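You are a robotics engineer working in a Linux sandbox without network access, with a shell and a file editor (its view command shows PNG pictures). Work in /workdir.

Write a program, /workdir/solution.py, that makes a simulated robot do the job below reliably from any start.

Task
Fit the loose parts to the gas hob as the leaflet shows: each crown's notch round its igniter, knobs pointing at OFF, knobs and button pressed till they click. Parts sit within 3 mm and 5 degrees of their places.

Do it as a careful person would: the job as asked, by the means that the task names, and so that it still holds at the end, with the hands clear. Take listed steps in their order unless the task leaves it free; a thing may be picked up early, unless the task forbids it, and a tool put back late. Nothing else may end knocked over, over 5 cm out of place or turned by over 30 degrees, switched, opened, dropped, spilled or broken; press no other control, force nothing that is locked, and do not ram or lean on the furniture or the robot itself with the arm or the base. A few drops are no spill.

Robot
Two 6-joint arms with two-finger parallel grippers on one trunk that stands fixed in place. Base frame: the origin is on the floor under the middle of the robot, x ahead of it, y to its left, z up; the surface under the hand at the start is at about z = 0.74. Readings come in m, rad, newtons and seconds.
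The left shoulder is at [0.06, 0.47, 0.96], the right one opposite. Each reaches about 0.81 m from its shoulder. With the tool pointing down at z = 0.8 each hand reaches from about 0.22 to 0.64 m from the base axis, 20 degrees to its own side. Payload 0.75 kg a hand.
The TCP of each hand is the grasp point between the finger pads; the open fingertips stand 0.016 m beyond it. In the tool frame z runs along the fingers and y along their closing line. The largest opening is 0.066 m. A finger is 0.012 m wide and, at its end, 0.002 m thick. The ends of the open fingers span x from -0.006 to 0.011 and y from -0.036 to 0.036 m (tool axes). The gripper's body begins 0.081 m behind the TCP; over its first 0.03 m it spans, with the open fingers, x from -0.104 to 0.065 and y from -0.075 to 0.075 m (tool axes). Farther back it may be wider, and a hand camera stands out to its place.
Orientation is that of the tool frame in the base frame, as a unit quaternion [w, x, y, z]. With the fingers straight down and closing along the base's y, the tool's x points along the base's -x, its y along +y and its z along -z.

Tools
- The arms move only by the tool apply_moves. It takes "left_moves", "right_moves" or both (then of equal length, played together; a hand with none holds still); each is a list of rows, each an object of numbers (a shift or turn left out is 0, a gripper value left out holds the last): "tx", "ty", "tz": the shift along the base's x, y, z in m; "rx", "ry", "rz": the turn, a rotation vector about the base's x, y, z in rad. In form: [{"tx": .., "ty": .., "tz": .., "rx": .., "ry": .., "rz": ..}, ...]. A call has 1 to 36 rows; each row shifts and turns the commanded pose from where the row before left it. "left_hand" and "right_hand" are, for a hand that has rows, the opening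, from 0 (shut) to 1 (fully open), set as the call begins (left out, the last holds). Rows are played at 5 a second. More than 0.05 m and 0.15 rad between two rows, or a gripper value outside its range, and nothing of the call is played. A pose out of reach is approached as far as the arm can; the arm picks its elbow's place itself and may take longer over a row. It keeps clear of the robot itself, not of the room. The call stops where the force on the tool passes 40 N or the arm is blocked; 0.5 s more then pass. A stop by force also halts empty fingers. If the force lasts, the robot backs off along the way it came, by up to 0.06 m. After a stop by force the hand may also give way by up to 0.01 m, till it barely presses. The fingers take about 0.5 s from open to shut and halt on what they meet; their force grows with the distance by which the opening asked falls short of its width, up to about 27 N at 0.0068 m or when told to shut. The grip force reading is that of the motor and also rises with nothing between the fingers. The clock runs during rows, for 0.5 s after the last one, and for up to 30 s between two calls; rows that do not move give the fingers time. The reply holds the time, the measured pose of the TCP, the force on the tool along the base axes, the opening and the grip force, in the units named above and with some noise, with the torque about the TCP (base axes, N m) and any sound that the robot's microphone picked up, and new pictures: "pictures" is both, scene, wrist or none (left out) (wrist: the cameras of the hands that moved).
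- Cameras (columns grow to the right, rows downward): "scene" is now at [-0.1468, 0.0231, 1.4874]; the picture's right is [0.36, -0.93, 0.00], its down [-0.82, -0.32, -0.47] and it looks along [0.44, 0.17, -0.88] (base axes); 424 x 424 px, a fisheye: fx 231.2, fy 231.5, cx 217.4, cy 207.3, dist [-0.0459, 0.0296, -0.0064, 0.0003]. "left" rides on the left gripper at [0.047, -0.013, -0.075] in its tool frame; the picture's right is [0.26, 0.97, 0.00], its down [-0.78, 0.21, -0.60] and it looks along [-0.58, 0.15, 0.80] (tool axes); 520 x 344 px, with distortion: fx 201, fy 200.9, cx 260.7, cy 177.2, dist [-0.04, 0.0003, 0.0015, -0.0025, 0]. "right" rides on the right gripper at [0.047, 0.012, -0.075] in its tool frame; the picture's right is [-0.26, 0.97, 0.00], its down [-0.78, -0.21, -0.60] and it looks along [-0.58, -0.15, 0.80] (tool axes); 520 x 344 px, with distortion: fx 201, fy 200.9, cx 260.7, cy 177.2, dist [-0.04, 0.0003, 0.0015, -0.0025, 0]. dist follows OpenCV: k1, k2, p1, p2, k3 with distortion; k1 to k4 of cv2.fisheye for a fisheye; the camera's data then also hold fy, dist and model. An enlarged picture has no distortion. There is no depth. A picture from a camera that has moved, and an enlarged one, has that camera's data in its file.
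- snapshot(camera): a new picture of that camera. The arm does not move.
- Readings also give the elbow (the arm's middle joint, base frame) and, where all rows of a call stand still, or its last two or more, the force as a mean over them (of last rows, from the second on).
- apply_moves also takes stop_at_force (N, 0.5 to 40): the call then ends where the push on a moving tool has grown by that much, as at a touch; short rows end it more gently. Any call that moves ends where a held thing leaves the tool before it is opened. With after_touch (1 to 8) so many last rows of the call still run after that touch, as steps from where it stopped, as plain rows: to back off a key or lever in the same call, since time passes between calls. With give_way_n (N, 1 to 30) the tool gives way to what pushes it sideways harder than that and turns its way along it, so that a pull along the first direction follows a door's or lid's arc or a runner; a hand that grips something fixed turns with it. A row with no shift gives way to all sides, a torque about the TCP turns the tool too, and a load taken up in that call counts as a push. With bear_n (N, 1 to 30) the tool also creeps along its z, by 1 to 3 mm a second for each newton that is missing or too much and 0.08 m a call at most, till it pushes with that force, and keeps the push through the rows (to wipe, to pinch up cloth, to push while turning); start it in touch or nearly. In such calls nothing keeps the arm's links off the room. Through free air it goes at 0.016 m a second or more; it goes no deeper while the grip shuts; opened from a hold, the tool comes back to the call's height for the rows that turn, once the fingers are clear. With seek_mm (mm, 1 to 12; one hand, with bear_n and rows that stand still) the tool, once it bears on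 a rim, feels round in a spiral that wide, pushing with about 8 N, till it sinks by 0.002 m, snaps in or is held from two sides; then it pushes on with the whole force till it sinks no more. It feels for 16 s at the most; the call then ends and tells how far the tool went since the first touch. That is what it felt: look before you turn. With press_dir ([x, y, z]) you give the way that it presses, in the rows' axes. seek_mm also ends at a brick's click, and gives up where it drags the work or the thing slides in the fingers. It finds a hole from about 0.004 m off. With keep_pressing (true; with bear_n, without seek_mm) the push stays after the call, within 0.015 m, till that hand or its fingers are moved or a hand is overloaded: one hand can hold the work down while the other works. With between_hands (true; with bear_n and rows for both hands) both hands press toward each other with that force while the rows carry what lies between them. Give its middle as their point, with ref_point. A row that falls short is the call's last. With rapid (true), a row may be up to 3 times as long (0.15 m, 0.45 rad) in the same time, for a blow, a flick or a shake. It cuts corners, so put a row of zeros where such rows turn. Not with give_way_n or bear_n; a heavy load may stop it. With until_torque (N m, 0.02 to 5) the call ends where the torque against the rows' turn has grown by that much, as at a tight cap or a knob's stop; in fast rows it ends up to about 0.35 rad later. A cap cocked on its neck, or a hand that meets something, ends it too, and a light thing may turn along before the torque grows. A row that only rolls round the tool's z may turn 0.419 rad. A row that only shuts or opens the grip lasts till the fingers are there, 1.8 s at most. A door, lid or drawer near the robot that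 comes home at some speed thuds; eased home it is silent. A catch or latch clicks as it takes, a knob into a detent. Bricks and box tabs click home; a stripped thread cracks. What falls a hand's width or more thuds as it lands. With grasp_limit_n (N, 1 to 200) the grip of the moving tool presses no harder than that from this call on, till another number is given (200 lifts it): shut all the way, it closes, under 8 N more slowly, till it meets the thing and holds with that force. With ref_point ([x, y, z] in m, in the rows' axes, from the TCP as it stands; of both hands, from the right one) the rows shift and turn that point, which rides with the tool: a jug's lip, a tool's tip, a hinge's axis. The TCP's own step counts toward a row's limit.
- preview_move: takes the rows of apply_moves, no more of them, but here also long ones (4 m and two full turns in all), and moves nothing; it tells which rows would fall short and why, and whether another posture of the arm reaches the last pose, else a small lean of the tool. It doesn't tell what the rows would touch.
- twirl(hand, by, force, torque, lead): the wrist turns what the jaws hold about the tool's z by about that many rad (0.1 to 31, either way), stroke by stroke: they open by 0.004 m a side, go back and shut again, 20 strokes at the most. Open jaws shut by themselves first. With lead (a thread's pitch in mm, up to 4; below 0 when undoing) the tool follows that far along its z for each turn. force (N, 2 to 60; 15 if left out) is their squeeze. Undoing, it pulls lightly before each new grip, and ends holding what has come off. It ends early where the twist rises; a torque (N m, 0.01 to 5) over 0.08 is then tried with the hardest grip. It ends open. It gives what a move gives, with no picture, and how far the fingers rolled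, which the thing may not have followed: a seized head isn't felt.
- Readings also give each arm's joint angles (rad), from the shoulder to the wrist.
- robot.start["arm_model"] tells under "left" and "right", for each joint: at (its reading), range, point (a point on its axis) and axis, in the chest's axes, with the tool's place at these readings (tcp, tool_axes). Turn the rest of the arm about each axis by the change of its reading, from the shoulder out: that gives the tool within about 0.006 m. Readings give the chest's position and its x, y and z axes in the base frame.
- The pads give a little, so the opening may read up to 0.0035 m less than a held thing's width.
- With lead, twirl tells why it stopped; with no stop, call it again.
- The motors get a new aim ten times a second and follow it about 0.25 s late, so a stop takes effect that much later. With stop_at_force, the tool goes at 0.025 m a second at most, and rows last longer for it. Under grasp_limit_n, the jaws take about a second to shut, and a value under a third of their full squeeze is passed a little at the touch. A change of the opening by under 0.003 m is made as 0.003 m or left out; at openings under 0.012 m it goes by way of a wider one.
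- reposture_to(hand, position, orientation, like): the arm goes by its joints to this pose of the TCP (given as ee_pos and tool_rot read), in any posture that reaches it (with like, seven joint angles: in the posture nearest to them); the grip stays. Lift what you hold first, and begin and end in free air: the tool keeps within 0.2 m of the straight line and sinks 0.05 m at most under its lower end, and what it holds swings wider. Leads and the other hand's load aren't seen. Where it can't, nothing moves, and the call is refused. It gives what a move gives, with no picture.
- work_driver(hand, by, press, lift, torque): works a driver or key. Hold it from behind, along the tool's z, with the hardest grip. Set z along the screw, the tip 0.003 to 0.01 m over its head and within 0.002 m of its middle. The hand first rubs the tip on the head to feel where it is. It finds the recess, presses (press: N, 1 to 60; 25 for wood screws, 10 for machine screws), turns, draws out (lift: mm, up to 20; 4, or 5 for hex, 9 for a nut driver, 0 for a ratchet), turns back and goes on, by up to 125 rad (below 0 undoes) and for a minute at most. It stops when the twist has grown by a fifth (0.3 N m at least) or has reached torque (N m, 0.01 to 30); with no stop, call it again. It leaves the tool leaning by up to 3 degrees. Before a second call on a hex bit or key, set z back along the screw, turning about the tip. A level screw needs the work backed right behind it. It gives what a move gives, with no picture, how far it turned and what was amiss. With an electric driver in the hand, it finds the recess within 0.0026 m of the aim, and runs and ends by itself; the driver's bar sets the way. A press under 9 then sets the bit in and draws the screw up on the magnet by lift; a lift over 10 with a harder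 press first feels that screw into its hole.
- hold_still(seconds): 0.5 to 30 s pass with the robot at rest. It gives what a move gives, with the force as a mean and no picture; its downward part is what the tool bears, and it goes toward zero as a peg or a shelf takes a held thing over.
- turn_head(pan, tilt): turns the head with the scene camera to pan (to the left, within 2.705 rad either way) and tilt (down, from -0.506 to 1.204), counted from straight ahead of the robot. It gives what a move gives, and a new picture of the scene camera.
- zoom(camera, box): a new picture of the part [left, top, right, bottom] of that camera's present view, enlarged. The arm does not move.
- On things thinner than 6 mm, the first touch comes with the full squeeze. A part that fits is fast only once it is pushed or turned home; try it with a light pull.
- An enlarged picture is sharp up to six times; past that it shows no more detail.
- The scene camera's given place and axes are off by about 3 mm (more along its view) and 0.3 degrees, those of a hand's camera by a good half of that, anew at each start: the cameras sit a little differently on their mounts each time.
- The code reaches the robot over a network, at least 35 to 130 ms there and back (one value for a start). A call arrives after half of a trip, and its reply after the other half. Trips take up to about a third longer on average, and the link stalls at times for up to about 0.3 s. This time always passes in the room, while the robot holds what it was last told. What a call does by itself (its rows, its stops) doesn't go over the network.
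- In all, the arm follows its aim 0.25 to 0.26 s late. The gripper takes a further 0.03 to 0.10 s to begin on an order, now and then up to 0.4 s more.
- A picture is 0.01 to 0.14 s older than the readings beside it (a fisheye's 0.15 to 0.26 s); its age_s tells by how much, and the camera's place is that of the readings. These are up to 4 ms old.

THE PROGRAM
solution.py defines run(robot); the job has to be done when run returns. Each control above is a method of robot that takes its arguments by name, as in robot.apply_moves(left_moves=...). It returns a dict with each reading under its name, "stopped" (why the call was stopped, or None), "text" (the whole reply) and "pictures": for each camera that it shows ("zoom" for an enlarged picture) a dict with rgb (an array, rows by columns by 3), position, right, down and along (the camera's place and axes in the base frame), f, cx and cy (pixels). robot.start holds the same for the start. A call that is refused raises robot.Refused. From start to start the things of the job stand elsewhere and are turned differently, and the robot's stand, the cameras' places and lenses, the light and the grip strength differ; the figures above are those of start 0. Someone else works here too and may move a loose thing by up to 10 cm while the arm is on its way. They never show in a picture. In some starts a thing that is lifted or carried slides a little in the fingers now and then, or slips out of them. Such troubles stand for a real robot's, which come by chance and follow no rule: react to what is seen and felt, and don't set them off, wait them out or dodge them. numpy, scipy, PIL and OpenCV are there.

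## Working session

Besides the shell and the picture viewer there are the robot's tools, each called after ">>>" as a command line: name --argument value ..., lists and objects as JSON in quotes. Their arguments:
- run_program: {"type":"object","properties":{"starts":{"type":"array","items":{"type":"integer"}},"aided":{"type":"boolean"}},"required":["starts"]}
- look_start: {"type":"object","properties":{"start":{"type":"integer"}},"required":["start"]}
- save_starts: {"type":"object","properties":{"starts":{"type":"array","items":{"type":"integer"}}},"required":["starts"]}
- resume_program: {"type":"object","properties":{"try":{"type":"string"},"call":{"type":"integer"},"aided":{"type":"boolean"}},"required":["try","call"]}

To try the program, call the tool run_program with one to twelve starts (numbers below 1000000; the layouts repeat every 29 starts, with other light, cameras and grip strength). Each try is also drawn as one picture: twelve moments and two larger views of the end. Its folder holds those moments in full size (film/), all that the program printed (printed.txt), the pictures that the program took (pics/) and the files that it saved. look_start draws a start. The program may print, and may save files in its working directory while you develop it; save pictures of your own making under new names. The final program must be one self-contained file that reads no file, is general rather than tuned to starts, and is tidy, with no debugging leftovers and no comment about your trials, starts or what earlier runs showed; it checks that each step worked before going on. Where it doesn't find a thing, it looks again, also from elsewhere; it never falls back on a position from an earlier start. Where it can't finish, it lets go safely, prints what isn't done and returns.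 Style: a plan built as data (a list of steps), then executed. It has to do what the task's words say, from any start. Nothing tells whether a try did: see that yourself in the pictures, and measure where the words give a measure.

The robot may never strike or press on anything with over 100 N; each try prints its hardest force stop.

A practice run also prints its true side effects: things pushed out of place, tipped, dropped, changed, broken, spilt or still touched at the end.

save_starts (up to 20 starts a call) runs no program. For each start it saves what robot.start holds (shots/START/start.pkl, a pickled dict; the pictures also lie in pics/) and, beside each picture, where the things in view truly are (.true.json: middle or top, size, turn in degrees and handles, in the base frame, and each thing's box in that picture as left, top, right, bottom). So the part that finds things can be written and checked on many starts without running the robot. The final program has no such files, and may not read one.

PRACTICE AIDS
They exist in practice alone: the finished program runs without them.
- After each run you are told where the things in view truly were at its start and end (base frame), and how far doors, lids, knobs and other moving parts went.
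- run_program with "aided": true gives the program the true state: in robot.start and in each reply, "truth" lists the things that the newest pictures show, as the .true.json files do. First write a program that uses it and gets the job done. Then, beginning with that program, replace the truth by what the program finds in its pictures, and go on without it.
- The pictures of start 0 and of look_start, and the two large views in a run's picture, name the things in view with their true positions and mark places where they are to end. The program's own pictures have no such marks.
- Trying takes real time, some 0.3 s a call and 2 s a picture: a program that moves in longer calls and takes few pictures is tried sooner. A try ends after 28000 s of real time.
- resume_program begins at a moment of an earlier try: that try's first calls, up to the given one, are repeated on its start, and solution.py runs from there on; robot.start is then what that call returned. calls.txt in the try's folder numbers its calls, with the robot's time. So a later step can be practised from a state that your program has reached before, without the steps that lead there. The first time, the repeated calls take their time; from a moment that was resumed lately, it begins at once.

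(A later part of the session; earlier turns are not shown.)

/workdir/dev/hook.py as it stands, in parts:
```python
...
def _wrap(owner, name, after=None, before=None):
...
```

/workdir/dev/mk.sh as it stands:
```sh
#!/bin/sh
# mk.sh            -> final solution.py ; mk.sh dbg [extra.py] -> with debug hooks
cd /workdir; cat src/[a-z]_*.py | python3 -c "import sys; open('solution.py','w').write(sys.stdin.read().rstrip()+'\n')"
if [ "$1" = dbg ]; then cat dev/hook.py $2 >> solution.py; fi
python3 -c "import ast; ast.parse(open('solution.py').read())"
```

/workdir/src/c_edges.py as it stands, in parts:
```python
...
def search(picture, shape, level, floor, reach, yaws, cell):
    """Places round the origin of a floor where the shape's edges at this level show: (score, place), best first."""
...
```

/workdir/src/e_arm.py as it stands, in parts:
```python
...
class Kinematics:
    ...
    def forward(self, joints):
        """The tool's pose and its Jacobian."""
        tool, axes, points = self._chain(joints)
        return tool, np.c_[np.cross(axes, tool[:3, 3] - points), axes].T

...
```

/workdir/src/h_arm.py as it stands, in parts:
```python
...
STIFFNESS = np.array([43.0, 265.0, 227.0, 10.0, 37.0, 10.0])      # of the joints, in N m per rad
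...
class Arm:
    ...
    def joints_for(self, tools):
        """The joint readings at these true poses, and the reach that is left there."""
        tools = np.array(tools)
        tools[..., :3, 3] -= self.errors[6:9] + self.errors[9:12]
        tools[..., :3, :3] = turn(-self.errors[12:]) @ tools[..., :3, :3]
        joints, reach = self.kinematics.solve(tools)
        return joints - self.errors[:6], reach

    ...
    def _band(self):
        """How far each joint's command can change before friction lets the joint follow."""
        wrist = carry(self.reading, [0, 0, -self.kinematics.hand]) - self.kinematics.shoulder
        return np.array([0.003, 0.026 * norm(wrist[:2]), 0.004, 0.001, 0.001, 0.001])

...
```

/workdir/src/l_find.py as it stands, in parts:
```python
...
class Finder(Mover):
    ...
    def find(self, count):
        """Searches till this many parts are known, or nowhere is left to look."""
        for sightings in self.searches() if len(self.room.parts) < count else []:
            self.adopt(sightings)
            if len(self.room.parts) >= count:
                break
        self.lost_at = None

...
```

```bash
cd /workdir; cat src/h_arm.py
```

```text
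# ------------------------------------------------------------------- arms

ROW_KEYS = ("tx", "ty", "tz", "rx", "ry", "rz")
# What the readings may miss: each joint's zero, the arm's place, and a rest that changes with posture.
LASTING_ERRORS = np.r_[np.array([1.2, 0.5, 0.7, 3.5, 3.0, 3.5]) * DEG, mm(10, 10, 10)]
PASSING_ERRORS = np.r_[mm(0.7, 0.7, 0.7), np.full(3, 0.3 * DEG)]
READING_GRAIN = 0.4 * MM
MOUNT_DOUBT = spread(2.5 * MM, 0.25 * DEG, rise=5 * MM)           # a camera's place is least sure along its view
ELBOW_STEP = 0.1          # in rad a row: the shoulder can't keep up with a faster elbow, and the hand dips
STIFFNESS = np.array([43.0, 265.0, 227.0, 10.0, 37.0, 10.0])      # of the joints, in N m per rad
PUSH_GAIN = np.array([0.6, 1.0, 1.0, 0.4, 0.4, 0.4])              # the share of a torque's error that one push mends


class Link:
    """The robot, with its newest readings and the sounds that have not been attended to."""

    def __init__(self, robot):
        self.robot = robot
        self.readings = robot.start
        self.sounds = []

    def call(self, name, **arguments):
        try:
            reply = getattr(self.robot, name)(**arguments)
        except self.robot.Refused as refusal:
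            raise Trouble(f"{name} was refused: {refusal}") from refusal
        if "left_ee_pos" in reply:
            self.readings = reply
        self.sounds += re.findall("snap|pop", str(reply.get("heard")))
        return reply

    def picture(self, camera, box=None):
        if box is None:
            return Picture(self.call("snapshot", camera=camera)["pictures"][camera])
        return Picture(self.call("zoom", camera=camera, box=box)["pictures"]["zoom"])


class Arm:
    """An arm that is moved by true poses; its camera teaches it the errors of its readings."""

    def __init__(self, link, name):
        self.link, self.name = link, name
        start = link.robot.start
        self.kinematics = Kinematics(start["arm_model"][name], np.array(start["chest position"]))
        self.home = pose([0.27, self.kinematics.shoulder[1], 1.08], DOWN)
        self.errors = np.zeros(15)
        self.covariance = np.diag(np.square(np.r_[LASTING_ERRORS, PASSING_ERRORS]))
        self.slack = np.zeros(6)
        self.seen_from = self.reading
        self.lens = Picture(start["pictures"][name])
        self.told_mount = inverse(self.reading) @ self.lens.camera
        self.mount, self.mount_matched = self.told_mount, 0.5
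        self.fit_mount(self.lens)

    @property
    def reading(self):
        w, x, y, z = self.link.readings[f"{self.name}_tool_rot"]
        return pose(self.link.readings[f"{self.name}_ee_pos"], Rotation.from_quat([x, y, z, w]).as_matrix())

    @property
    def joints(self):
        return self.kinematics.solve(self.reading)[0]

    @property
    def opening(self):
        return self.link.readings[f"{self.name}_grip_width"]

    @property
    def wrench(self):
        return np.r_[self.link.readings[f"{self.name}_ft_force"], self.link.readings[f"{self.name}_ft_torque"]]

    @property
    def tool(self):
        return self._true(self.reading, self.errors)[0]

    def _true(self, reading, errors):
        """The true pose that goes with a reading, and how it depends on the errors."""
        tool, jacobian = self.kinematics.forward(self.kinematics.solve(reading)[0] + errors[:6])
        return nudged(shifted(tool, errors[6:9]), errors[9:]), np.c_[jacobian, np.eye(6)[:, :3], np.eye(6)]

    def joints_for(self, tools):
        """The joint readings at these true poses, and the reach that is left there."""
        tools = np.array(tools)
        tools[..., :3, 3] -= self.errors[6:9] + self.errors[9:12]
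        tools[..., :3, :3] = turn(-self.errors[12:]) @ tools[..., :3, :3]
        joints, reach = self.kinematics.solve(tools)
        return joints - self.errors[:6], reach

    def inward(self, tools):
        """The level direction from these poses toward the shoulder."""
        return unit((self.kinematics.shoulder - tools[..., :3, 3]) * [1, 1, 0])

    # Seeing

    def fit_mount(self, picture):
        """Finds where the camera sits on the hand by how the fingers show in its picture."""
        for farther in mm(0, -6, 6):
            expected = shifted(inverse(self.told_mount), [0, 0, farther])
            fit = fit_shape([picture], finger_shape(self.opening), expected, MOUNT_DOUBT, keep=12)
            if fit.matched > self.mount_matched:
                self.mount, self.mount_matched = inverse(fit.place), fit.matched

    def look(self, points=None):
        """A picture, enlarged on the points if there are any, whose camera stands where it is believed to be."""
        self.lens.camera = self.tool @ self.mount
        picture = self.link.picture(self.name, None if points is None else self.lens.frame(points, 6))
        picture.reading = picture.camera @ inverse(self.told_mount)
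        moved = gap(self.seen_from, picture.reading)
        kept = np.r_[np.ones(9), np.full(6, np.exp(-0.02 - norm(moved[:3]) / 0.2 - norm(moved[3:])))]
        self.errors *= kept
        self.covariance *= np.outer(kept, kept)
        self.covariance[9:, 9:] += np.diag((1 - kept[9:] ** 2) * PASSING_ERRORS ** 2)
        self.covariance[9:12, 9:12] += np.eye(3) * READING_GRAIN ** 2 * (norm(moved[:3]) > 0.2 * MM)
        self.seen_from = picture.reading
        picture.camera = self._true(picture.reading, self.errors)[0] @ self.mount
        picture.cover(finger_blocks(self.opening), inverse(self.mount))
        return picture

    def _view(self, reading, errors, place):
        """A place of the room in the camera's frame, and how that depends on the errors."""
        tool, jacobian = self._true(reading, errors)
        camera = tool @ self.mount
        axes = both_axes(camera[:3, :3].T)
        return inverse(camera) @ place, -axes @ lever(place[:3, 3] - tool[:3, 3]) @ jacobian, axes

    def expect(self, picture, place, doubt):
        """Where a thing should stand in the camera's frame, and the covariance of that."""
        expected, jacobian, axes = self._view(picture.reading, self.errors, place)
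        return expected, jacobian @ self.covariance @ jacobian.T + axes @ doubt @ axes.T

    def learn(self, pictures, place, doubt, fit):
        """Corrects the errors by a fit that began from expect(); gives the thing's place in the room."""
        reading, errors = pictures[0].reading, self.errors
        for _ in range(3):
            expected, jacobian, axes = self._view(reading, errors, place)
            total = jacobian @ self.covariance @ jacobian.T + axes @ doubt @ axes.T
            gain = self.covariance @ jacobian.T @ np.linalg.inv(total)
            errors = self.errors + gain @ (gap(expected, fit.place) + jacobian @ (errors - self.errors))
        self.errors = errors
        self.covariance = self.covariance - gain @ (total - fit.covariance) @ gain.T
        camera = self._true(reading, errors)[0] @ self.mount
        for picture in pictures:
            picture.camera = camera
        return camera @ fit.place

    # Moving

    def _play(self, path, rest=0, opening=None, **options):
        """Plays a path of poses as read, which begins at the present one."""
        rows, elbows = [], self.kinematics.solve(np.array(path))[0][:, 2]
        for start, end, bend in zip(path, path[1:], np.abs(np.diff(elbows))):
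            twist = gap(start, end)
            count = int(max(norm(twist[:3]) / 0.04, norm(twist[3:]) / 0.14, bend / ELBOW_STEP)) + 1
            rows += [dict(zip(ROW_KEYS, map(float, twist / count)))] * count
        rows += [{"tx": 0.0}] * rest
        if opening is not None:
            options[f"{self.name}_hand"] = float(np.clip(opening / WIDEST, 0, 1))
        for first in range(0, len(rows), 36):
            reply = self.link.call("apply_moves", **{f"{self.name}_moves": rows[first:first + 36]}, **options)
            if reply["stopped"]:
                self.slack = np.zeros(6)
                if "left the tool" in reply["stopped"]:
                    raise Trouble("the part slipped out of the fingers")
                break
        return reply

    def _band(self):
        """How far each joint's command can change before friction lets the joint follow."""
        wrist = carry(self.reading, [0, 0, -self.kinematics.hand]) - self.kinematics.shoulder
        return np.array([0.003, 0.026 * norm(wrist[:2]), 0.004, 0.001, 0.001, 0.001])

    def follow(self, tools, pressing=False, **options):
        """Moves through these true poses, taking up the slack of the joints' friction.

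        A pressing move adds to the push that the last one has left; any other begins by easing it.
        """
        before, band = self.joints, self._band()
        goals = self.joints_for(tools)[0]
        slack, last, aims = self.slack if pressing else np.clip(self.slack, -band, band), before, [before + self.slack]
        for k, goal in enumerate(goals):
            way = np.sign(goal - last)
            slack = np.where(np.abs(goal - last) > 0.0015, way * np.maximum(way * slack, band), slack)
            aims += [last + slack] * (k == 0) + [goal + slack]
            last = goal
        reply = self._play([self.kinematics.forward(aim)[0] for aim in aims], **options)
        moved = self.joints - before
        self.slack = slack + last - self.joints
        if not pressing:
            self.slack = np.where((np.abs(moved) > 0.0025) & (len(goals) == 1),
                                  np.sign(moved) * band, np.clip(self.slack, -band, band))
        if reply["stopped"]:
            self.slack = np.zeros(6)
        return reply

    def line(self, tool, step=0.03, **options):
        """Moves straight to a true pose."""
        start = self.tool
        twist = gap(start, tool)
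        count = int(max(norm(twist[:3]) / step, norm(twist[3:]) / 0.12)) + 1
        return self.follow([nudged(start, twist * (k + 1) / count) for k in range(count)], **options)

    def settle(self, tool, aside=0.7 * MM, upright=1.5 * MM, tries=6):
        """Repeats a move till the hand is there; tells whether it is."""
        for attempt in range(tries + 1):
            miss = gap(self.tool, tool)
            if norm(miss[:2]) < aside and abs(miss[2]) < upright and norm(miss[3:]) < 10 * aside:
                return True
            if attempt < tries:
                self.line(tool)
        return False

    def steer(self, point, target, **options):
        """Brings a point of the tool to a near target: up or down by the arm, aside by the wrist, which sticks less."""
        tool = self.tool
        wrist = carry(tool, [0, 0, -self.kinematics.hand])
        swing = turn(np.cross(UP, target - carry(tool, point)) / (carry(tool, point) - wrist)[2])
        tool = pose(wrist - swing @ wrist, swing) @ tool
        return self.line(shifted(tool, target - carry(tool, point)), step=6 * MM, **options)

    def trim(self, point, target, aside, tries=4):
        """Steers a point of the tool till it is right above the target, rising again if it has sunk below that."""
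        for _ in range(tries):
            present = carry(self.tool, point)
            if norm((target - present)[:2]) < aside:
                return
            self.steer(point, np.r_[target[:2], max(present[2], target[2])])

    def lower(self, point, target):
        """Takes a point of the tool down to a target by short steps, till it sticks; gives the height that is left."""
        left, stalls = carry(self.tool, point)[2] - target[2], 0
        for _ in range(12):
            before = left
            self.steer(point, target + max(before - 3.5 * MM, -1.5 * MM) * UP, pressing=True)
            left = carry(self.tool, point)[2] - target[2]
            stalls = stalls + 1 + (self.wrench[2] > 7) if before - left < 0.8 * MM else 0
            if left < 1.2 * MM or stalls >= 2:
                break
        return left

    def _lead(self, point, force):
        """How far the joints' commands lie beyond them while a point of the tool presses down with this force."""
        tool, jacobian = self.kinematics.forward(self.joints + self.errors[:6])
        wound = -force * (lever(tool[:3, :3] @ point) @ jacobian)[2] / STIFFNESS
        return wound + np.sign(wound) * np.minimum(self._band(), 3 * np.abs(wound))

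    def feel_for_hole(self, point):
        self._play([self.reading], rest=3, bear_n=3, seek_mm=3, press_dir=[0, 0, -1])
        self.slack = self._lead(point, 3)

    def push(self, point, force):
        """Presses a point of the tool straight down with about this force; the next move eases it again."""
        before, wound = self.joints, self._lead(point, force)
        felt = -self.wrench @ self.kinematics.forward(before)[1] / STIFFNESS
        aims = before + self.slack + np.linspace(0, PUSH_GAIN * (wound - felt), 5)
        reply = self._play([self.kinematics.forward(aim)[0] for aim in aims], rest=3)
        self.slack = np.zeros(6) if reply["stopped"] else aims[-1] - self.joints
        return reply

    def arc(self, goal, bow):
        """True poses from here to the goal, with the wrist swinging round the shoulder, drawn in on the way by bow."""
        ends = []
        for tool in (self.tool, goal):
            wrist = carry(tool, [0, 0, -self.kinematics.hand]) - self.kinematics.shoulder
            waist, yaw = np.arctan2(wrist[1], wrist[0]), heading(tool[:3, :3] @ DOWN)
            swing = turn_of(about_z(-yaw) @ tool[:3, :3] @ DOWN)
            ends.append(np.r_[norm(wrist[:2]), waist, tool[2, 3], wrap(yaw - waist), swing])
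        change = ends[1] - ends[0]
        travel = norm(change[:3] * [1, max(ends[0][0], ends[1][0]), 1]) + 0.2 * norm(change[4:])
        count = int(max(travel / 0.032, (abs(change[1] + change[3]) + norm(change[4:])) / 0.12)) + 1
        tools = []
        for share in np.linspace(0, 1, count + 1):
            radius, waist, height, yaw, *swing = ends[0] + share * change
            rotation = about_z(waist + yaw) @ turn(swing) @ DOWN
            position = (self.kinematics.shoulder + about_z(waist)[:, 0] * (radius - bow * np.sin(np.pi * share))
                        + rotation[:, 2] * self.kinematics.hand)
            tools.append(pose([*position[:2], height], rotation))
        return np.array(tools)

    def untangle(self):
        """Takes a wrist that has turned over on the way back to its usual posture, high over the table."""
        if np.abs(np.array(self.link.readings[f"{self.name}_joint angles"])[TURNING] - self.joints).max() > 1:
            self._play([self.reading, shifted(self.reading, mm(0, 0, 100))])
            try:
                self.link.call("reposture_to", hand=self.name, position=self.home[:3, 3].tolist(),
                               orientation=[0, 0, 1, 0], like=[0, -0.5, 0, 2, 0, 1.65, 0])
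            except Trouble:
                self.follow(self.arc(self.home, 0))
            self.slack = np.zeros(6)

    def grip(self, opening):
        return self._play([self.reading], rest=3, opening=opening)
```

```bash
cd /workdir; cat dev/lg.sh; cat dev/hook.py; sh dev/lg.sh 046_start156 488 508 'zzzz' 260
```

```text
#!/bin/sh
# lg.sh RUN from to [grep -v pattern]
awk -v a=$2 -v b=$3 '$1>=a && $1<=b' /workdir/runs/$1/log.txt | grep -Ev "${4:-^$}" | sed -E 's/ +/ /g' | cut -c1-${5:-175}

# ---- debug hooks (never part of the final program)
import pickle, time, functools, traceback
np.set_printoptions(precision=4, suppress=True, linewidth=200)
_log = open('log.txt', 'w'); _st = dict(n=0, calls=0, pic=0, t0=time.time(), job=None, depth=0, truth=[], thob=None)
def LOG(*a): print('%4d' % _st['calls'], ' ' * _st['depth'], *a, file=_log, flush=True)
def md(g): return '[' + ' '.join('%.1f' % v for v in np.asarray(g) * [1e3, 1e3, 1e3, 57.3, 57.3, 57.3][:len(g)]) + ']'
def _dump(p):
    d = {k: v for k, v in p.__dict__.items() if k not in ('rgb', '_blurred', 'hidden')}; d['hidden'] = np.packbits(p.hidden); return d
def _wrap(owner, name, after=None, before=None):
    f = getattr(owner, name) if not isinstance(owner, dict) else owner.get(name)
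    if f is None: return
    def g(*a, **k):
        pre = before(*a, **k) if before else None
        _st['depth'] += 1
        try: r = f(*a, **k)
        except Trouble:
            _st['insettle'] = _st['inpart'] = _st['inspot'] = False; raise
        finally: _st['depth'] -= 1
        if after: after(r, pre, *a, **k)
        return r
    if isinstance(owner, dict): owner[name] = g
    else: setattr(owner, name, g)
def _note_truth(r):
    t = r.get('truth')
    if t is None: return
    if isinstance(t, dict): t = t.get('things', [x for v in t.values() if isinstance(v, list) for x in v])
    _st['truth'] = t
    for x in t:
        if x['name'] == 'gas hob' and _st['thob'] is None: _st['thob'] = np.array(x['centre'])
def _call(r, pre, self, name, **k):
    _st['calls'] += 1
    if _st['calls'] > _st.get('limit', 1500): raise RuntimeError('call limit')
    if r.get('stopped'): LOG('STOPPED', name, r['stopped'])
    for line in r.get('text', '').split('\n'):
        if any(w in line.lower() for w in ('heard', 'short')): LOG('TEXT', line[:220])
    if name in ('zoom', 'snapshot', 'turn_head'): _note_truth(r)
_wrap(Link, 'call', _call)
_TN = {'small crown': ('small burner crown', -90), 'medium crown': ('medium burner crown', -90), 'small cap': ('small burner cap', 0), 'medium cap': ('medium burner cap', 0), 'pan support': ('pan support', 45), 'knob': ('hob knob', 90), 'spark button': ('spark button cap', 0)}
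def _vs(job, part):
    """believed middle (hob frame, z absolute) and its error against the truth"""
    rel = inverse(job.room.hob) @ part.place; mid = carry(rel, part.kind.height / 2 * UP); mid[2] += job.room.hob[2, 3]
    s = 'at %s yaw %.1f tilt %.1f' % (md(mid), heading(rel) / DEG, lean(rel) / DEG)
    name, off = _TN[part.kind.proper.name]; s = type(part.kind).__name__ + ' ' + s if part.kind.proper is not part.kind else s
    T = [t for t in _st['truth'] if t['name'] == name]
    if not T or _st['thob'] is None: return s
    P = [np.array(t['centre']) - _st['thob'] * [1, 1, 0] for t in T]; k = np.argmin(norm(np.array(P) - mid)); t = T[k]
    dy = wrap(heading(rel) - (t['yaw'] + off) * DEG, part.kind.period) / DEG if part.kind.period else 0
    return s + ' TRUE %s yaw %.0f tilt %.0f ERR %s %.1f' % (md(P[k]), wrap((t['yaw'] + off) * DEG) / DEG, t['tilt'], md(mid - P[k]), dy)
def _pic(r, pre, self, camera, box=None):
    r.number = _st['calls']; r.name = camera if box is None else 'zoom'
_wrap(Link, 'picture', _pic)
_fits = open('fits.pkl', 'wb')
def _sname(shape):
    if shape is HOB_SHAPE: return 'hob'
    for k in KINDS + [t for k in KINDS for t in k.toppled]:
        if shape is k.shape or shape is k.outline: return k.name + ('' if k.proper is k else ' ' + type(k).__name__)
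    return 'other'
def _rec(pics, shape, fit, e, c, note=''):
    if not hasattr(pics[0], 'number'): return
    pickle.dump(dict(pics=[_dump(p) for p in pics], shape=_sname(shape), rows=shape.rows if _sname(shape) == 'other' else None, solids=shape.solids, place=fit.place, e=e, c=c, matched=fit.matched, count=fit.count, note=note, call=_st['calls'], truth=_st['truth']), _fits); _fits.flush()
    R = np.kron(np.eye(2), pics[0].camera[:3, :3])
    LOG('fit', pics[0].number, _sname(shape), 'm%.2f n%.0f' % (fit.matched, fit.count), md(R @ gap(e, fit.place)), note)
def _fs(r, pre, pics, shape, e, c, *a, **k):
    if not _st.get('inpart'): _rec(pics, shape, r, e, c)
_wrap(globals(), 'fit_shape', _fs)
_wrap(globals(), 'fit_under_cap', lambda r, pre, pic, kind, *a: _rec([pic], kind.shape, r, r.place, np.eye(6), 'capped'))
_wrap(Kind, 'turn_by_mark', lambda r, *a: _st.update(mark=r[1]))
def _fp0(*a, **k): _st['inpart'] = True; _st['mark'] = 0
def _fp(r, pre, kind, pic, e, c, *a, **k):
    _st['inpart'] = False
    if not _st.get('inspot') or kind.looks_right(pic, *r): _rec([pic], kind.shape, r[0], e, c, 'mark %.2f' % _st['mark'] + ' spot' * bool(_st.get('inspot')))
_wrap(Kind, 'fit', _fp, _fp0); _wrap(OnSide, 'fit', _fp, _fp0)
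_wrap(globals(), 'spot', lambda *a, **k: _st.update(inspot=False), lambda *a, **k: _st.update(inspot=True))
def _mv(r, pre, self, tool, *a, **k):
    LOG('settle' if isinstance(r, bool) else 'line', r if isinstance(r, bool) else '', md(gap(tool, self.tool)), 'F', self.wrench[:3].round(0), 'n', _st['calls'] - pre) if (isinstance(r, bool) or not _st.get('insettle')) else None
    if isinstance(r, bool): _st['insettle'] = False
def _se0(*a, **k): _st['insettle'] = True; return _st['calls']
_wrap(Arm, 'settle', _mv, _se0); _wrap(Arm, 'line', _mv, lambda *a, **k: _st['calls'])
_wrap(Arm, 'grip', lambda r, pre, self, o, **k: LOG('grip %.1f -> %.1f' % (o * 1e3, self.opening * 1e3), md(gap(pre, self.tool))), lambda self, *a, **k: self.tool)
_wrap(Arm, 'push', lambda r, pre, self, p, f: LOG('push', f, md(gap(pre, self.tool)), self.wrench[:3].round(0)), lambda self, *a, **k: self.tool)
_wrap(Arm, 'feel_for_hole', lambda r, pre, self, *a: LOG('SEEK', md(gap(pre, self.tool)), self.wrench[:3].round(0)), lambda self, *a, **k: self.tool)
def _rel(job, p): return md(np.r_[(inverse(job.room.hob) @ p)[:3, 3], turn_of(p[:3, :3])])
_wrap(Job, 'cross', lambda r, pre, self, arm, goal, *a, **k: LOG('cross', arm.name, goal[:3, 3].round(3), 'miss', md(gap(goal, arm.tool))))
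def _leg(self, leg, *a):
    t = leg.part.place @ leg.grasp
    LOG('LEG', leg.arm.name, leg.part.kind.name, 'from', _rel(self, leg.part.place), 'to', _rel(self, leg.goal), 'final' if leg.final else 'relay', 'cost %.1f tilt %.0f' % (leg.cost, np.arccos(min(1, -t[2, 2])) / DEG), 'q', leg.arm.joints_for(t)[0].round(2))
_wrap(Job, 'approach', None, _leg)
_wrap(Job, 'do', lambda r, pre, self, step: LOG('END', step.name, step in self.done, '%.0fs' % (time.time() - _st['t0'])), lambda self, step: LOG('STEP', step.name))
def _prep(r, pre, self):
    LOG('HOB', self.room.hob[:3, 3], '%.2f' % (heading(self.room.hob) / DEG), _st['thob'], 'leaflet', _rel(self, self.room.leaflet), [(a.errors[:9].round(3), round(a.mount_matched, 2)) for a in self.arms])
    for p in self.room.parts: LOG('part', p.kind.name, _rel(self, p.place), p.turn_known)
_wrap(Job, 'survey', _prep, lambda self: _note_truth(self.link.robot.start))
def _in0(*a, **k): _st['insettle'] = True
def _steer(r, pre, self, point, target, **k):
    _st['insettle'] = False
    LOG('steer', md(carry(self.tool, point) - target), 'dz %.1f' % (1e3 * (target[2] - pre)), 'F', self.wrench[:3].round(0))
_wrap(Arm, 'steer', _steer, lambda self, point, *a, **k: (_in0(), carry(self.tool, point)[2])[1])
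_wrap(Job, 'measure', lambda r, pre, self, arm, part, *a, **k: LOG('MEASURE', part.kind.name, r, part.turn_known, _vs(self, part)))
_wrap(Job, 'measure_held', lambda r, pre, self: LOG('HELD', self.held.part.kind.name, 'slid', md(gap(pre, self.held.grip)), _vs(self, self.held.part)), lambda self: self.held.grip)
_wrap(Job, 'insert', lambda r, pre, self, step, goal: LOG('INSERTED', step.name, r, md(gap(goal, self.held.part.place))))
_wrap(Job, 'remedy', lambda r, pre, self, step, part: LOG('CHECK', step.name, ('ok' if not r else 'press' if r == self.press_home else 'REMEDY'), md(np.r_[step.offset(self.room, part)[0], step.offset(self.room, part)[1:]]), _vs(self, part).partition('TRUE')[2]))
for _n in ('twist', 'press_home', 'put_aside', 'find', 'uncover'): _wrap(Job, _n, None, lambda *a, _n=_n, **k: LOG('ACT', _n))
_wrap(Job, 'adopt', lambda r, pre, self, s, **k: LOG('ADOPT', len(s), 'sightings ->', [(p.kind.name, _rel(self, p.place)) for p in self.room.parts if p not in pre] if not k else len(self.room.parts)), lambda self, *a, **k: list(self.room.parts))
_scans = open('scans.pkl', 'wb')
def _scan(self, pic, centre):
    pickle.dump(dict(pic=_dump(pic), centre=centre, hob=self.room.hob, leaflet=self.room.leaflet, missing=[k.name for k in self.missing()], parts=[(_sname(p.kind.shape), p.place) for p in self.room.parts], truth=_st['truth'], thob=_st['thob'], lost=self.lost_at), _scans); _scans.flush()
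_wrap(Job, 'scan', None, _scan)
_Tr = Trouble.__init__
def _tr(self, *a): _Tr(self, *a); LOG('TROUBLE', *a)
Trouble.__init__ = _tr
_run = run
def run(robot):
    try: _run(robot)
    except Exception: LOG('CRASH', traceback.format_exc()); raise
    LOG('FINISHED %.0fs' % (time.time() - _st['t0']), 'clock', robot.hold_still(seconds=0.5)['clock'])
_wrap(globals(), 'choose_drag', lambda r, *a: LOG('ACT drag', 'cost %.1f' % r.cost))
_do_rec = Job.recover
for _n in ('recover', 'part_for', 'inspect', 'bring', 'twist', 'press_home', 'uncover', 'survey'):
    def _mk(f):
        def g(*a, **k):
            try: return f(*a, **k)
            except ValueError: LOG('CRASH (caught)', traceback.format_exc()); raise
        return g
    setattr(Job, _n, _mk(getattr(Job, _n)))
 488 cross left [0.644 0.773 0.841] miss [-4.2 -1.7 -9.4 -0.4 0.8 0.5]
 489 fit 489 pan support m0.74 n334 [0.5 -1.9 -0.6 -0.1 -0.1 -0.1] mark 0.81
 489 MEASURE pan support True True at [244.0 450.4 763.0] yaw -23.7 tilt 0.0
 494 settle True [0.3 -1.1 -3.1 -0.1 0.5 -0.3] F [-21. -6. 4.] n 5
 495 fit 495 pan support m0.73 n309 [0.3 0.2 -0.5 0.0 -0.1 -0.0] mark 0.87
 495 MEASURE pan support True True at [244.2 450.7 763.0] yaw -23.7 tilt 0.0
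 495 settle True [0.1 -1.4 3.1 -0.1 0.5 -0.3] F [-21. -6. 4.] n 0
 496 steer [-0.6 0.3 -0.0] dz -8.1 F [-18. -7. 4.]
 497 steer [-0.1 0.6 0.3] dz 0.0 F [-17. -7. 4.]
 498 steer [0.2 0.5 0.0] dz 0.0 F [-17. -6. 5.]
 499 steer [-2.0 -1.2 -15.3] dz -13.8 F [-18. -6. 6.]
 500 steer [-2.5 -1.0 -16.6] dz 15.3 F [21. 8. -7.]
 501 steer [-1.2 -0.5 -3.6] dz 16.6 F [17. 6. -7.]
 502 grip 0.0 -> 5.6 [-0.0 -0.0 0.4 -0.3 -0.4 0.1]
 503 STOPPED apply_moves stopped in row 3 (left hand): the force on the tool passed its limit at 40 N (the readings are from after the stop); the commanded pose is now the measured one
 503 line [-3.8 -1.2 -27.3 -0.6 1.8 0.1] F [-8. -2. 1.] n 1
 504 line [-1.2 -1.5 -11.5 -0.8 0.6 0.1] F [ 23. 9. -11.] n 1
 505 cross left [0.493 0.769 0.825] miss [2.1 1.1 9.9 1.3 -0.1 0.1]
 506 fit 506 pan support m0.73 n144 [-0.3 0.2 -0.5 0.2 0.6 -0.5] mark 0.11
 506 HELD pan support slid [0.3 0.3 0.5 -0.0 -0.2 0.8] at [57.5 421.2 810.6] yaw -0.6 tilt 1.7
 508 settle True [0.3 -0.1 0.9 0.1 -0.3 0.0] F [-3. -1. 2.] n 2
```

```bash
cd /workdir; ls runs/046_start156 | head -20; sed -n 494,504p runs/046_start156/calls.txt | cut -c1-400; cat dev/mkx.sh; cat src/e_arm.py
```

```text
calls.txt
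film
film.png
fits.pkl
log.txt
pics
printed.txt
scans.pkl
solution.py
494 788.2 s apply_moves
495 788.3 s zoom
496 789.7 s apply_moves
497 790.7 s apply_moves
498 791.8 s apply_moves
499 793.2 s apply_moves
500 794.6 s apply_moves
501 796.0 s apply_moves
502 797.5 s apply_moves
503 799.0 s apply_moves
504 800.2 s apply_moves
#!/bin/sh
# mkx.sh extra.py -> src without hooks plus an ad hoc run()
cd /workdir; cat src/[a-z]_*.py $1 > solution.py
# ------------------------------------------------------------- kinematics

TURNING = [0, 1, 3, 4, 5, 6]


class Kinematics:
    """A six-joint arm with a spherical wrist, from the robot's own description."""

    def __init__(self, model, chest):
        self.limits = np.array(model["range"])[TURNING]
        self.axes = unit(np.array(model["axis"], float)[TURNING])
        self.points = np.array(model["point"])[TURNING] + chest
        self.tool = pose(np.array(model["tcp"]) + chest,
                         Rotation.from_matrix(np.array(model["tool_axes"]).T).as_matrix())
        self.tool, self.axes, self.points = self._chain(-np.array(model["at"])[TURNING])
        self.signs = np.sign(self.axes.sum(axis=1))
        self.shoulder = self.points[1]
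        self.upper = (self.points[2] - self.shoulder)[[0, 2]]
        self.forearm = self.points[4, 2] - self.points[2, 2]
        self.hand = self.tool[2, 3] - self.points[4, 2]

    def _chain(self, joints):
        frame, axes, points = np.eye(4), [], []
        for axis, point, rotation in zip(self.axes, self.points, turn(self.axes * joints[:, None])):
            axes.append(frame[:3, :3] @ axis)
            points.append(carry(frame, point))
            frame = frame @ pose(point - rotation @ point, rotation)
        return frame @ self.tool, np.array(axes), np.array(points)

    def forward(self, joints):
        """The tool's pose and its Jacobian."""
        tool, axes, points = self._chain(joints)
        return tool, np.c_[np.cross(axes, tool[:3, 3] - points), axes].T

    def solve(self, tools):
        """Elbow-up joints for tool poses, and how much reach is left (below 0: too far)."""
        rotations = tools[..., :3, :3] @ self.tool[:3, :3].T
        wrist = tools[..., :3, 3] - self.hand * rotations[..., 2] - self.shoulder
        waist = np.arctan2(wrist[..., 1], wrist[..., 0])
        upper, span = norm(self.upper), norm(wrist)
        cosine = (span ** 2 - upper ** 2 - self.forearm ** 2) / (2 * upper * self.forearm)
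        bend = np.arccos(np.clip(cosine, -1, 1))
        slope = (np.arctan2(norm(wrist[..., :2]), wrist[..., 2])
                 - np.arctan2(self.forearm * np.sin(bend), upper + self.forearm * np.cos(bend)))
        offset = np.arctan2(*self.upper)
        forearm = Rotation.from_euler("ZY", np.stack([waist, slope + bend], axis=-1)).as_matrix()
        m = np.swapaxes(forearm, -1, -2) @ rotations
        joints = np.stack([waist, slope - offset, bend + offset,
                           np.arctan2(m[..., 1, 2], m[..., 0, 2]),
                           np.arccos(np.clip(m[..., 2, 2], -1, 1)),
                           np.arctan2(m[..., 2, 1], -m[..., 2, 0])], axis=-1)
        return joints * self.signs, upper + self.forearm - span
```

```bash
cd /workdir; python3 - <<'E'
import glob,re
n=0;out=[]
for f in sorted(glob.glob('runs/04[46]_start*/log.txt')+glob.glob('runs/03[5679]_start*/log.txt')):
    L=open(f).read().split('\n')
    leg=''
    for i,l in enumerate(L):
        if ' LEG ' in l: leg=l
        m=re.search(r'steer \[(\S+) (\S+) (\S+)\] dz (\S+)',l)
        if m:
            n+=1
            z=float(m.group(3))
            if z<-4.5: out.append((f.split('/')[1],re.sub(' +',' ',l)[:70],re.sub(' +',' ',leg)[5:40],leg[leg.find('cost'):]))
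print(n,len(out))
for o in out: print(*o)
E
```

```text
17249 77
035_start74  164 steer [-0.9 0.9 -6.1] dz 0.0 F [ 7. -6. 1.] LEG left medium crown from [121.0 - cost 3.7 tilt 24 q [ 0.76  1.13  0.71 -0.25  0.95  0.68]
035_start75  124 steer [-0.7 2.4 -5.3] dz 0.0 F [-13. 15. 3.] LEG left medium crown from [177.6 - cost 4.3 tilt 30 q [ 0.8   1.17  0.68 -0.39  0.93 -2.27]
035_start76  64 steer [-2.0 0.7 -7.5] dz -3.5 F [-11. -1. 8.] EG left medium crown from [-142.0 - cost 0.2 tilt 0 q [ 1.04  0.7   1.52 -0.    0.93  1.87]
035_start81  174 steer [-1.4 -2.7 -4.7] dz -3.5 F [-10. -12. 2.] LEG right medium crown from [182.8  cost 4.6 tilt 32 q [ 0.47  0.94  1.12  0.25  0.5  -0.31]
035_start81  418 steer [-2.1 2.0 -4.6] dz 0.0 F [-6. 5. 1.] LEG left medium cap from [-149.0 -3 cost 2.2 tilt 24 q [ 1.15  0.99  1.03  0.26  0.7  -0.53]
035_start82  43 steer [-1.6 1.8 -4.7] dz -4.4 F [-3. 6. 3.] EG left medium crown from [-129.5 - cost 2.1 tilt 24 q [ 1.13  1.04  0.9  -0.2   0.81  0.17]
035_start82  777 steer [-4.9 -1.4 -10.3] dz -8.4 F [-2. -2. 3.] LEG right spark button from [-32.7  cost 2.5 tilt 0 q [ 0.31  0.59  1.78 -0.07  0.79  0.02]
035_start82  778 steer [-4.2 -0.9 -8.5] dz 8.3 F [ 5. 2. -3.] LEG right spark button from [-32.7  cost 2.5 tilt 0 q [ 0.31  0.59  1.78 -0.07  0.79  0.02]
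035_start84  84 steer [-1.4 2.1 -4.8] dz 0.0 F [-8. 12. 3.] EG left small crown from [-28.1 -30 cost 1.2 tilt 16 q [ 0.97  0.92  1.11 -0.13  0.86  0.19]
035_start84  251 steer [-5.4 -3.0 -14.3] dz 0.0 F [-7. -3. 7.] LEG right medium cap from [183.1 -4 cost 3.1 tilt 24 q [ 0.45  0.97  1.09  0.05  0.65 -0.11]
035_start84  252 steer [-1.1 -0.4 -7.6] dz 10.6 F [10. 4. -7.] LEG right medium cap from [183.1 -4 cost 3.1 tilt 24 q [ 0.45  0.97  1.09  0.05  0.65 -0.11]
035_start85  256 steer [-2.7 -2.9 -4.9] dz -8.3 F [-1. -1. 4.] LEG right small cap from [-77.1 -42 cost 2.2 tilt 0 q [ 0.87  0.7   1.58 -0.07  0.87  0.06]
036_start87  85 steer [-3.3 5.6 -17.4] dz -7.5 F [-2. 2. 4.] EG left small crown from [15.1 -309 cost 1.8 tilt 20 q [ 0.9   0.98  1.   -0.14  0.91 -2.44]
036_start87  86 steer [-2.8 3.5 -16.1] dz 15.4 F [ 12. -16. -5.] EG left small crown from [15.1 -309 cost 1.8 tilt 20 q [ 0.9   0.98  1.   -0.14  0.91 -2.44]
036_start87  87 steer [-2.3 2.4 -8.2] dz 16.1 F [ 3. -4. -6.] EG left small crown from [15.1 -309 cost 1.8 tilt 20 q [ 0.9   0.98  1.   -0.14  0.91 -2.44]
036_start90  297 steer [-1.7 -0.3 -5.2] dz 0.0 F [-16. -11. 3.] LEG right medium cap from [133.1 -4 cost 10.2 tilt 24 q [ 0.64  1.06  0.9  -0.02  0.81  0.24]
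037_start100  509 steer [-2.0 0.7 -7.9] dz -16.7 F [2. 0. 1.] LEG left pan support from [-50.5 55 cost 0.5 tilt 0 q [-0.78  0.8   1.23  0.06  1.12  0.8 ]
037_start100  510 steer [-1.9 0.4 -4.9] dz 4.9 F [ 7. 1. -4.] LEG left pan support from [-50.5 55 cost 0.5 tilt 0 q [-0.78  0.8   1.23  0.06  1.12  0.8 ]
037_start101  279 steer [-1.6 2.7 -6.2] dz -8.5 F [ 0. -2. 5.] LEG left medium cap from [-169.0 -3 cost 0.2 tilt 0 q [1.13 0.83 1.29 0.03 1.02 0.35]
037_start101  280 steer [-1.1 2.4 -6.1] dz 4.2 F [ 6. -13. -5.] LEG left medium cap from [-169.0 -3 cost 0.2 tilt 0 q [1.13 0.83 1.29 0.03 1.02 0.35]
037_start101  281 steer [-1.0 3.0 -5.4] dz 6.1 F [ 1. -1. -7.] LEG left medium cap from [-169.0 -3 cost 0.2 tilt 0 q [1.13 0.83 1.29 0.03 1.02 0.35]
037_start101  843 steer [-0.0 -1.6 -7.1] dz -4.5 F [-0. 0. 4.] LEG right knob from [-6.0 -625.9 -4 cost 1.9 tilt 24 q [ 0.57  0.66  1.72 -0.5   1.02  2.36]
037_start102  796 steer [-1.4 -3.1 -5.2] dz 0.0 F [ -6. -13. 1.] LEG right knob from [138.5 -517.7 - cost 1.5 tilt 24 q [ 0.32  0.92  1.19  0.19  0.69 -0.66]
037_start104  129 steer [-4.8 5.0 -14.7] dz -8.4 F [-3. 4. 5.] LEG left medium crown from [177.0 - cost 4.5 tilt 30 q [ 0.8   1.18  0.65 -0.39  0.94 -2.27]
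037_start104  130 steer [-2.6 1.2 -11.4] dz 12.7 F [ 16. -18. -7.] LEG left medium crown from [177.0 - cost 4.5 tilt 30 q [ 0.8   1.18  0.65 -0.39  0.94 -2.27]
037_start104  147 steer [0.6 0.5 -6.2] dz 0.0 F [0. 0. 3.] LEG left medium crown from [177.0 - cost 4.5 tilt 30 q [ 0.8   1.18  0.65 -0.39  0.94 -2.27]
037_start105  530 steer [-2.0 -1.1 -4.7] dz 2.1 F [10. 5. -6.] LEG left pan support from [134.1 38 cost 0.8 tilt 10 q [-0.49  0.86  1.14 -0.1   1.   -2.61]
037_start108  85 steer [-4.8 5.4 -13.9] dz -10.5 F [-8. 8. 5.] EG left small crown from [28.0 -364 cost 2.1 tilt 24 q [ 0.85  0.99  0.99  0.08  0.78 -0.29]
037_start108  86 steer [-1.3 2.2 -11.9] dz 13.9 F [ 12. -13. -6.] EG left small crown from [28.0 -364 cost 2.1 tilt 24 q [ 0.85  0.99  0.99  0.08  0.78 -0.29]
037_start108  87 steer [-1.1 1.5 -6.8] dz 11.9 F [ 4. -4. -6.] EG left small crown from [28.0 -364 cost 2.1 tilt 24 q [ 0.85  0.99  0.99  0.08  0.78 -0.29]
037_start108  99 steer [-1.3 1.4 -5.1] dz 0.0 F [-11. 12. 2.] EG left small crown from [27.1 -365 cost 2.3 tilt 20 q [0.86 1.01 0.94 0.05 0.87 2.88]
037_start109  313 steer [-1.2 -0.1 -7.6] dz -5.8 F [-4. 1. 2.] LEG left medium cap from [-169.0 -3 cost 0.8 tilt 8 q [1.11 0.96 1.03 0.01 0.98 0.06]
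037_start98  471 steer [-1.6 -1.5 -5.5] dz -3.4 F [3. 7. 2.] LEG left pan support from [-59.2 59 cost 1.0 tilt 10 q [-1.07  0.92  1.02  0.08  1.05  2.75]
039_start111  340 steer [-4.5 -1.5 -12.2] dz -7.4 F [-2. -0. 4.] LEG right small cap from [88.1 -573 cost 2.5 tilt 8 q [ 0.31  0.84  1.29 -0.08  0.9   0.03]
039_start111  341 steer [-4.2 -3.0 -12.4] dz 10.2 F [11. 3. -4.] LEG right small cap from [88.1 -573 cost 2.5 tilt 8 q [ 0.31  0.84  1.29 -0.08  0.9   0.03]
039_start111  342 steer [-2.5 -0.3 -5.1] dz 12.4 F [ 6. 2. -7.] LEG right small cap from [88.1 -573 cost 2.5 tilt 8 q [ 0.31  0.84  1.29 -0.08  0.9   0.03]
039_start111  783 steer [1.1 1.1 -9.7] dz -3.5 F [0. 1. 5.] LEG right knob from [-111.8 -533.8  cost 1.6 tilt 20 q [ 0.65  0.66  1.72 -0.26  1.11 -0.37]
039_start112  185 steer [-2.8 3.7 -7.6] dz -4.3 F [-3. 6. 4.] LEG left medium cap from [-169.0 -3 cost 0.2 tilt 0 q [1.14 0.8  1.35 0.02 0.96 0.33]
039_start114  253 steer [-2.2 3.7 -13.2] dz -7.9 F [ 2. -2. 4.] LEG left medium cap from [-149.0 -3 cost 0.2 tilt 0 q [ 1.12  0.87  1.23  0.    1.04 -0.15]
039_start114  254 steer [-2.7 4.1 -11.5] dz 11.2 F [ 3. -6. -4.] LEG left medium cap from [-149.0 -3 cost 0.2 tilt 0 q [ 1.12  0.87  1.23  0.    1.04 -0.15]
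039_start114  255 steer [-1.0 2.9 -5.4] dz 11.5 F [ 7. -13. -7.] LEG left medium cap from [-149.0 -3 cost 0.2 tilt 0 q [ 1.12  0.87  1.23  0.    1.04 -0.15]
039_start115  642 steer [-1.9 -3.0 -10.4] dz -3.5 F [-2. -4. 4.] LEG right knob from [-118.7 -458.6  cost 2.0 tilt 0 q [ 0.88  0.57  1.85 -0.05  0.73  0.98]
039_start118  530 steer [-2.2 -1.9 -4.6] dz 0.0 F [-14. -8. 2.] LEG left pan support from [140.8 35 cost 0.8 tilt 8 q [-0.44  0.9   1.03 -0.09  1.12  0.74]
039_start120  488 steer [-1.4 0.5 -8.6] dz -16.1 F [ 2. -1. 2.] LEG left pan support from [118.2 35 cost 2.9 tilt 32 q [-0.29  0.82  1.29  0.57  1.05 -1.87]
039_start120  489 steer [-1.7 0.8 -5.4] dz 5.6 F [-7. 6. -6.] LEG left pan support from [118.2 35 cost 2.9 tilt 32 q [-0.29  0.82  1.29  0.57  1.05 -1.87]
039_start120  490 steer [-1.0 1.3 -4.8] dz 5.4 F [ 0. -0. -6.] LEG left pan support from [118.2 35 cost 2.9 tilt 32 q [-0.29  0.82  1.29  0.57  1.05 -1.87]
044_start122  88 steer [-2.9 3.7 -13.9] dz -14.5 F [ 0. -1. 4.] EG left small crown from [42.9 -327 cost 0.5 tilt 0 q [ 0.81  0.91  1.1   0.03  1.12 -0.44]
044_start122  89 steer [-4.2 4.4 -14.2] dz 13.9 F [ 2. -3. -3.] EG left small crown from [42.9 -327 cost 0.5 tilt 0 q [ 0.81  0.91  1.1   0.03  1.12 -0.44]
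044_start122  90 steer [-1.4 1.6 -5.1] dz 14.2 F [ 9. -9. -6.] EG left small crown from [42.9 -327 cost 0.5 tilt 0 q [ 0.81  0.91  1.1   0.03  1.12 -0.44]
044_start124  53 steer [-2.3 -3.4 -6.2] dz -3.5 F [-1. -0. 10.] EG right medium crown from [-130.1  cost 2.3 tilt 0 q [ 0.96  0.76  1.4  -0.06  0.96 -1.32]
044_start126  136 steer [-1.0 -2.8 -5.4] dz -3.5 F [2. 3. 9.] LEG right small crown from [10.1 -3 cost 2.4 tilt 8 q [ 0.79  0.83  1.25 -0.03  0.91  0.37]
044_start126  665 steer [-2.4 -2.4 -6.3] dz -8.4 F [1. 1. 4.] LEG right knob from [-96.4 -589.0 - cost 1.8 tilt 24 q [ 0.63  0.49  2.08 -0.41  0.86  2.6 ]
044_start126  666 steer [-2.3 -2.1 -4.6] dz 4.3 F [ 4. 4. -4.] LEG right knob from [-96.4 -589.0 - cost 1.8 tilt 24 q [ 0.63  0.49  2.08 -0.41  0.86  2.6 ]
044_start127  221 steer [-3.3 -1.5 -5.3] dz -7.4 F [2. 1. 4.] LEG right medium cap from [-54.2 -6 cost 2.2 tilt 0 q [0.67 0.61 1.76 0.03 0.79 0.07]
044_start129  645 steer [-6.9 -5.2 -18.8] dz -8.2 F [-5. -4. 3.] LEG right knob from [12.7 -478.2 -4 cost 2.1 tilt 8 q [ 0.58  0.83  1.32  0.01  0.86 -0.11]
044_start129  646 steer [-3.0 -1.7 -14.4] dz 16.8 F [12. 8. -6.] LEG right knob from [12.7 -478.2 -4 cost 2.1 tilt 8 q [ 0.58  0.83  1.32  0.01  0.86 -0.11]
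044_start130  196 steer [-0.9 0.5 -5.1] dz -11.4 F [ 1. -2. 4.] LEG left medium crown from [-143.5  cost 0.7 tilt 8 q [ 1.14  0.84  1.24 -0.12  1.08  1.73]
044_start130  221 steer [-4.2 -4.6 -13.3] dz -7.5 F [0. 0. 4.] LEG right medium cap from [-54.8 -4 cost 2.3 tilt 0 q [ 0.85  0.75  1.47 -0.06  0.93  0.03]
044_start130  222 steer [-3.7 -4.2 -11.5] dz 11.3 F [ 3. 4. -4.] LEG right medium cap from [-54.8 -4 cost 2.3 tilt 0 q [ 0.85  0.75  1.47 -0.06  0.93  0.03]
044_start130  223 steer [-0.7 -1.4 -5.1] dz 11.5 F [ 3. 4. -6.] LEG right medium cap from [-54.8 -4 cost 2.3 tilt 0 q [ 0.85  0.75  1.47 -0.06  0.93  0.03]
044_start131  514 steer [-1.2 0.5 -7.3] dz -4.2 F [0. 1. 6.] LEG left medium cap from [-89.0 -16 cost 1.8 tilt 24 q [ 0.72  0.64  1.56  0.47  0.8  -1.48]
044_start131  541 steer [-2.9 -0.2 -5.6] dz -8.3 F [0. 0. 4.] LEG left pan support from [127.8 35 cost 1.3 tilt 16 q [-0.12  0.75  1.36 -0.31  0.82  0.91]
044_start132  793 steer [-0.7 2.9 -6.4] dz -7.9 F [ 1. -3. 4.] LEG left spark button from [-171.0  cost 0.2 tilt 0 q [ 1.15  0.8   1.36  0.01  0.97 -1.44]
044_start132  794 steer [-0.4 1.5 -5.0] dz 4.4 F [ 5. -12. -4.] LEG left spark button from [-171.0  cost 0.2 tilt 0 q [ 1.15  0.8   1.36  0.01  0.97 -1.44]
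044_start132  795 steer [-1.0 3.0 -4.8] dz 5.0 F [ 1. -0. -5.] LEG left spark button from [-171.0  cost 0.2 tilt 0 q [ 1.15  0.8   1.36  0.01  0.97 -1.44]
044_start133  277 steer [-2.1 3.3 -6.0] dz -8.0 F [-2. 4. 4.] LEG left small cap from [-116.0 -34 cost 0.3 tilt 0 q [1.11 0.81 1.33 0.01 1.02 1.15]
046_start132  773 steer [-1.9 1.9 -5.0] dz -8.1 F [-0. -2. 4.] LEG left spark button from [-171.0  cost 0.2 tilt 0 q [ 1.15  0.8   1.36  0.01  0.97 -1.44]
046_start152  570 steer [-2.1 5.5 -18.4] dz -8.4 F [-3. 6. 4.] LEG left knob from [-182.0 -280.0 - cost 0.5 tilt 8 q [ 1.06  0.91  1.13  0.11  1.04 -0.54]
046_start152  571 steer [-3.4 5.5 -16.1] dz 16.4 F [-1. 2. -4.] LEG left knob from [-182.0 -280.0 - cost 0.5 tilt 8 q [ 1.06  0.91  1.13  0.11  1.04 -0.54]
046_start156  499 steer [-2.0 -1.2 -15.3] dz -13.8 F [-18. -6. 6.] LEG left pan support from [243.5 45 cost 9.4 tilt 47 q [-0.35  1.13  0.79 -0.86  0.79  1.33]
046_start156  500 steer [-2.5 -1.0 -16.6] dz 15.3 F [21. 8. -7.] LEG left pan support from [243.5 45 cost 9.4 tilt 47 q [-0.35  1.13  0.79 -0.86  0.79  1.33]
046_start161  107 steer [-1.7 1.9 -6.1] dz -8.5 F [-1. 4. 4.] LEG left small crown from [-150.5 - cost 0.2 tilt 0 q [ 1.09  0.75  1.41  0.    0.97 -1.23]
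046_start162  200 steer [-1.3 2.1 -6.7] dz -7.4 F [ 0. -0. 3.] LEG left medium cap from [-109.0 -3 cost 0.2 tilt 0 q [1.11 0.83 1.3  0.01 1.04 0.1 ]
046_start162  201 steer [-0.9 2.4 -5.2] dz 4.7 F [-1. 3. -4.] LEG left medium cap from [-109.0 -3 cost 0.2 tilt 0 q [1.11 0.83 1.3  0.01 1.04 0.1 ]
046_start164  176 steer [-1.9 0.4 -7.6] dz -11.0 F [ 3. -1. 3.] LEG left medium crown from [-168.0  cost 0.8 tilt 8 q [ 1.11  0.8   1.32  0.1   1.   -1.35]
046_start164  177 steer [-1.9 0.4 -4.8] dz 4.6 F [-1. 0. -3.] LEG left medium crown from [-168.0  cost 0.8 tilt 8 q [ 1.11  0.8   1.32  0.1   1.   -1.35]
046_start165  364 steer [-1.0 -0.5 -4.6] dz -7.9 F [-8. -5. 3.] LEG right medium cap from [30.7 -41 cost 4.2 tilt 8 q [ 0.59  0.87  1.23 -0.05  0.91  0.34]
```

```bash
cd /workdir; cp -r src src_bak9; cat > dev/x_moves.py <<'E'
_moves = open('moves.pkl', 'wb')
def _felt(a): return -a.wrench @ a.kinematics.forward(a.joints)[1] / STIFFNESS
def _f0(self, tools, pressing=False, **k):
    return dict(arm=self.name, call=_st['calls'], q=self.joints, slack=self.slack.copy(), felt=_felt(self), band=self._band(), goals=self.joints_for(tools)[0], pressing=pressing, held=self.opening, w=self.wrench, J=self.kinematics.forward(self.joints)[1])
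def _f1(r, pre, self, *a, **k):
    pre.update(q1=self.joints, slack1=self.slack.copy(), felt1=_felt(self), stopped=r['stopped'], w1=self.wrench)
    pickle.dump(pre, _moves); _moves.flush()
_wrap(Arm, 'follow', _f1, _f0)
E
sh dev/mk.sh dbg dev/x_moves.py
```

```text
(no output)
```

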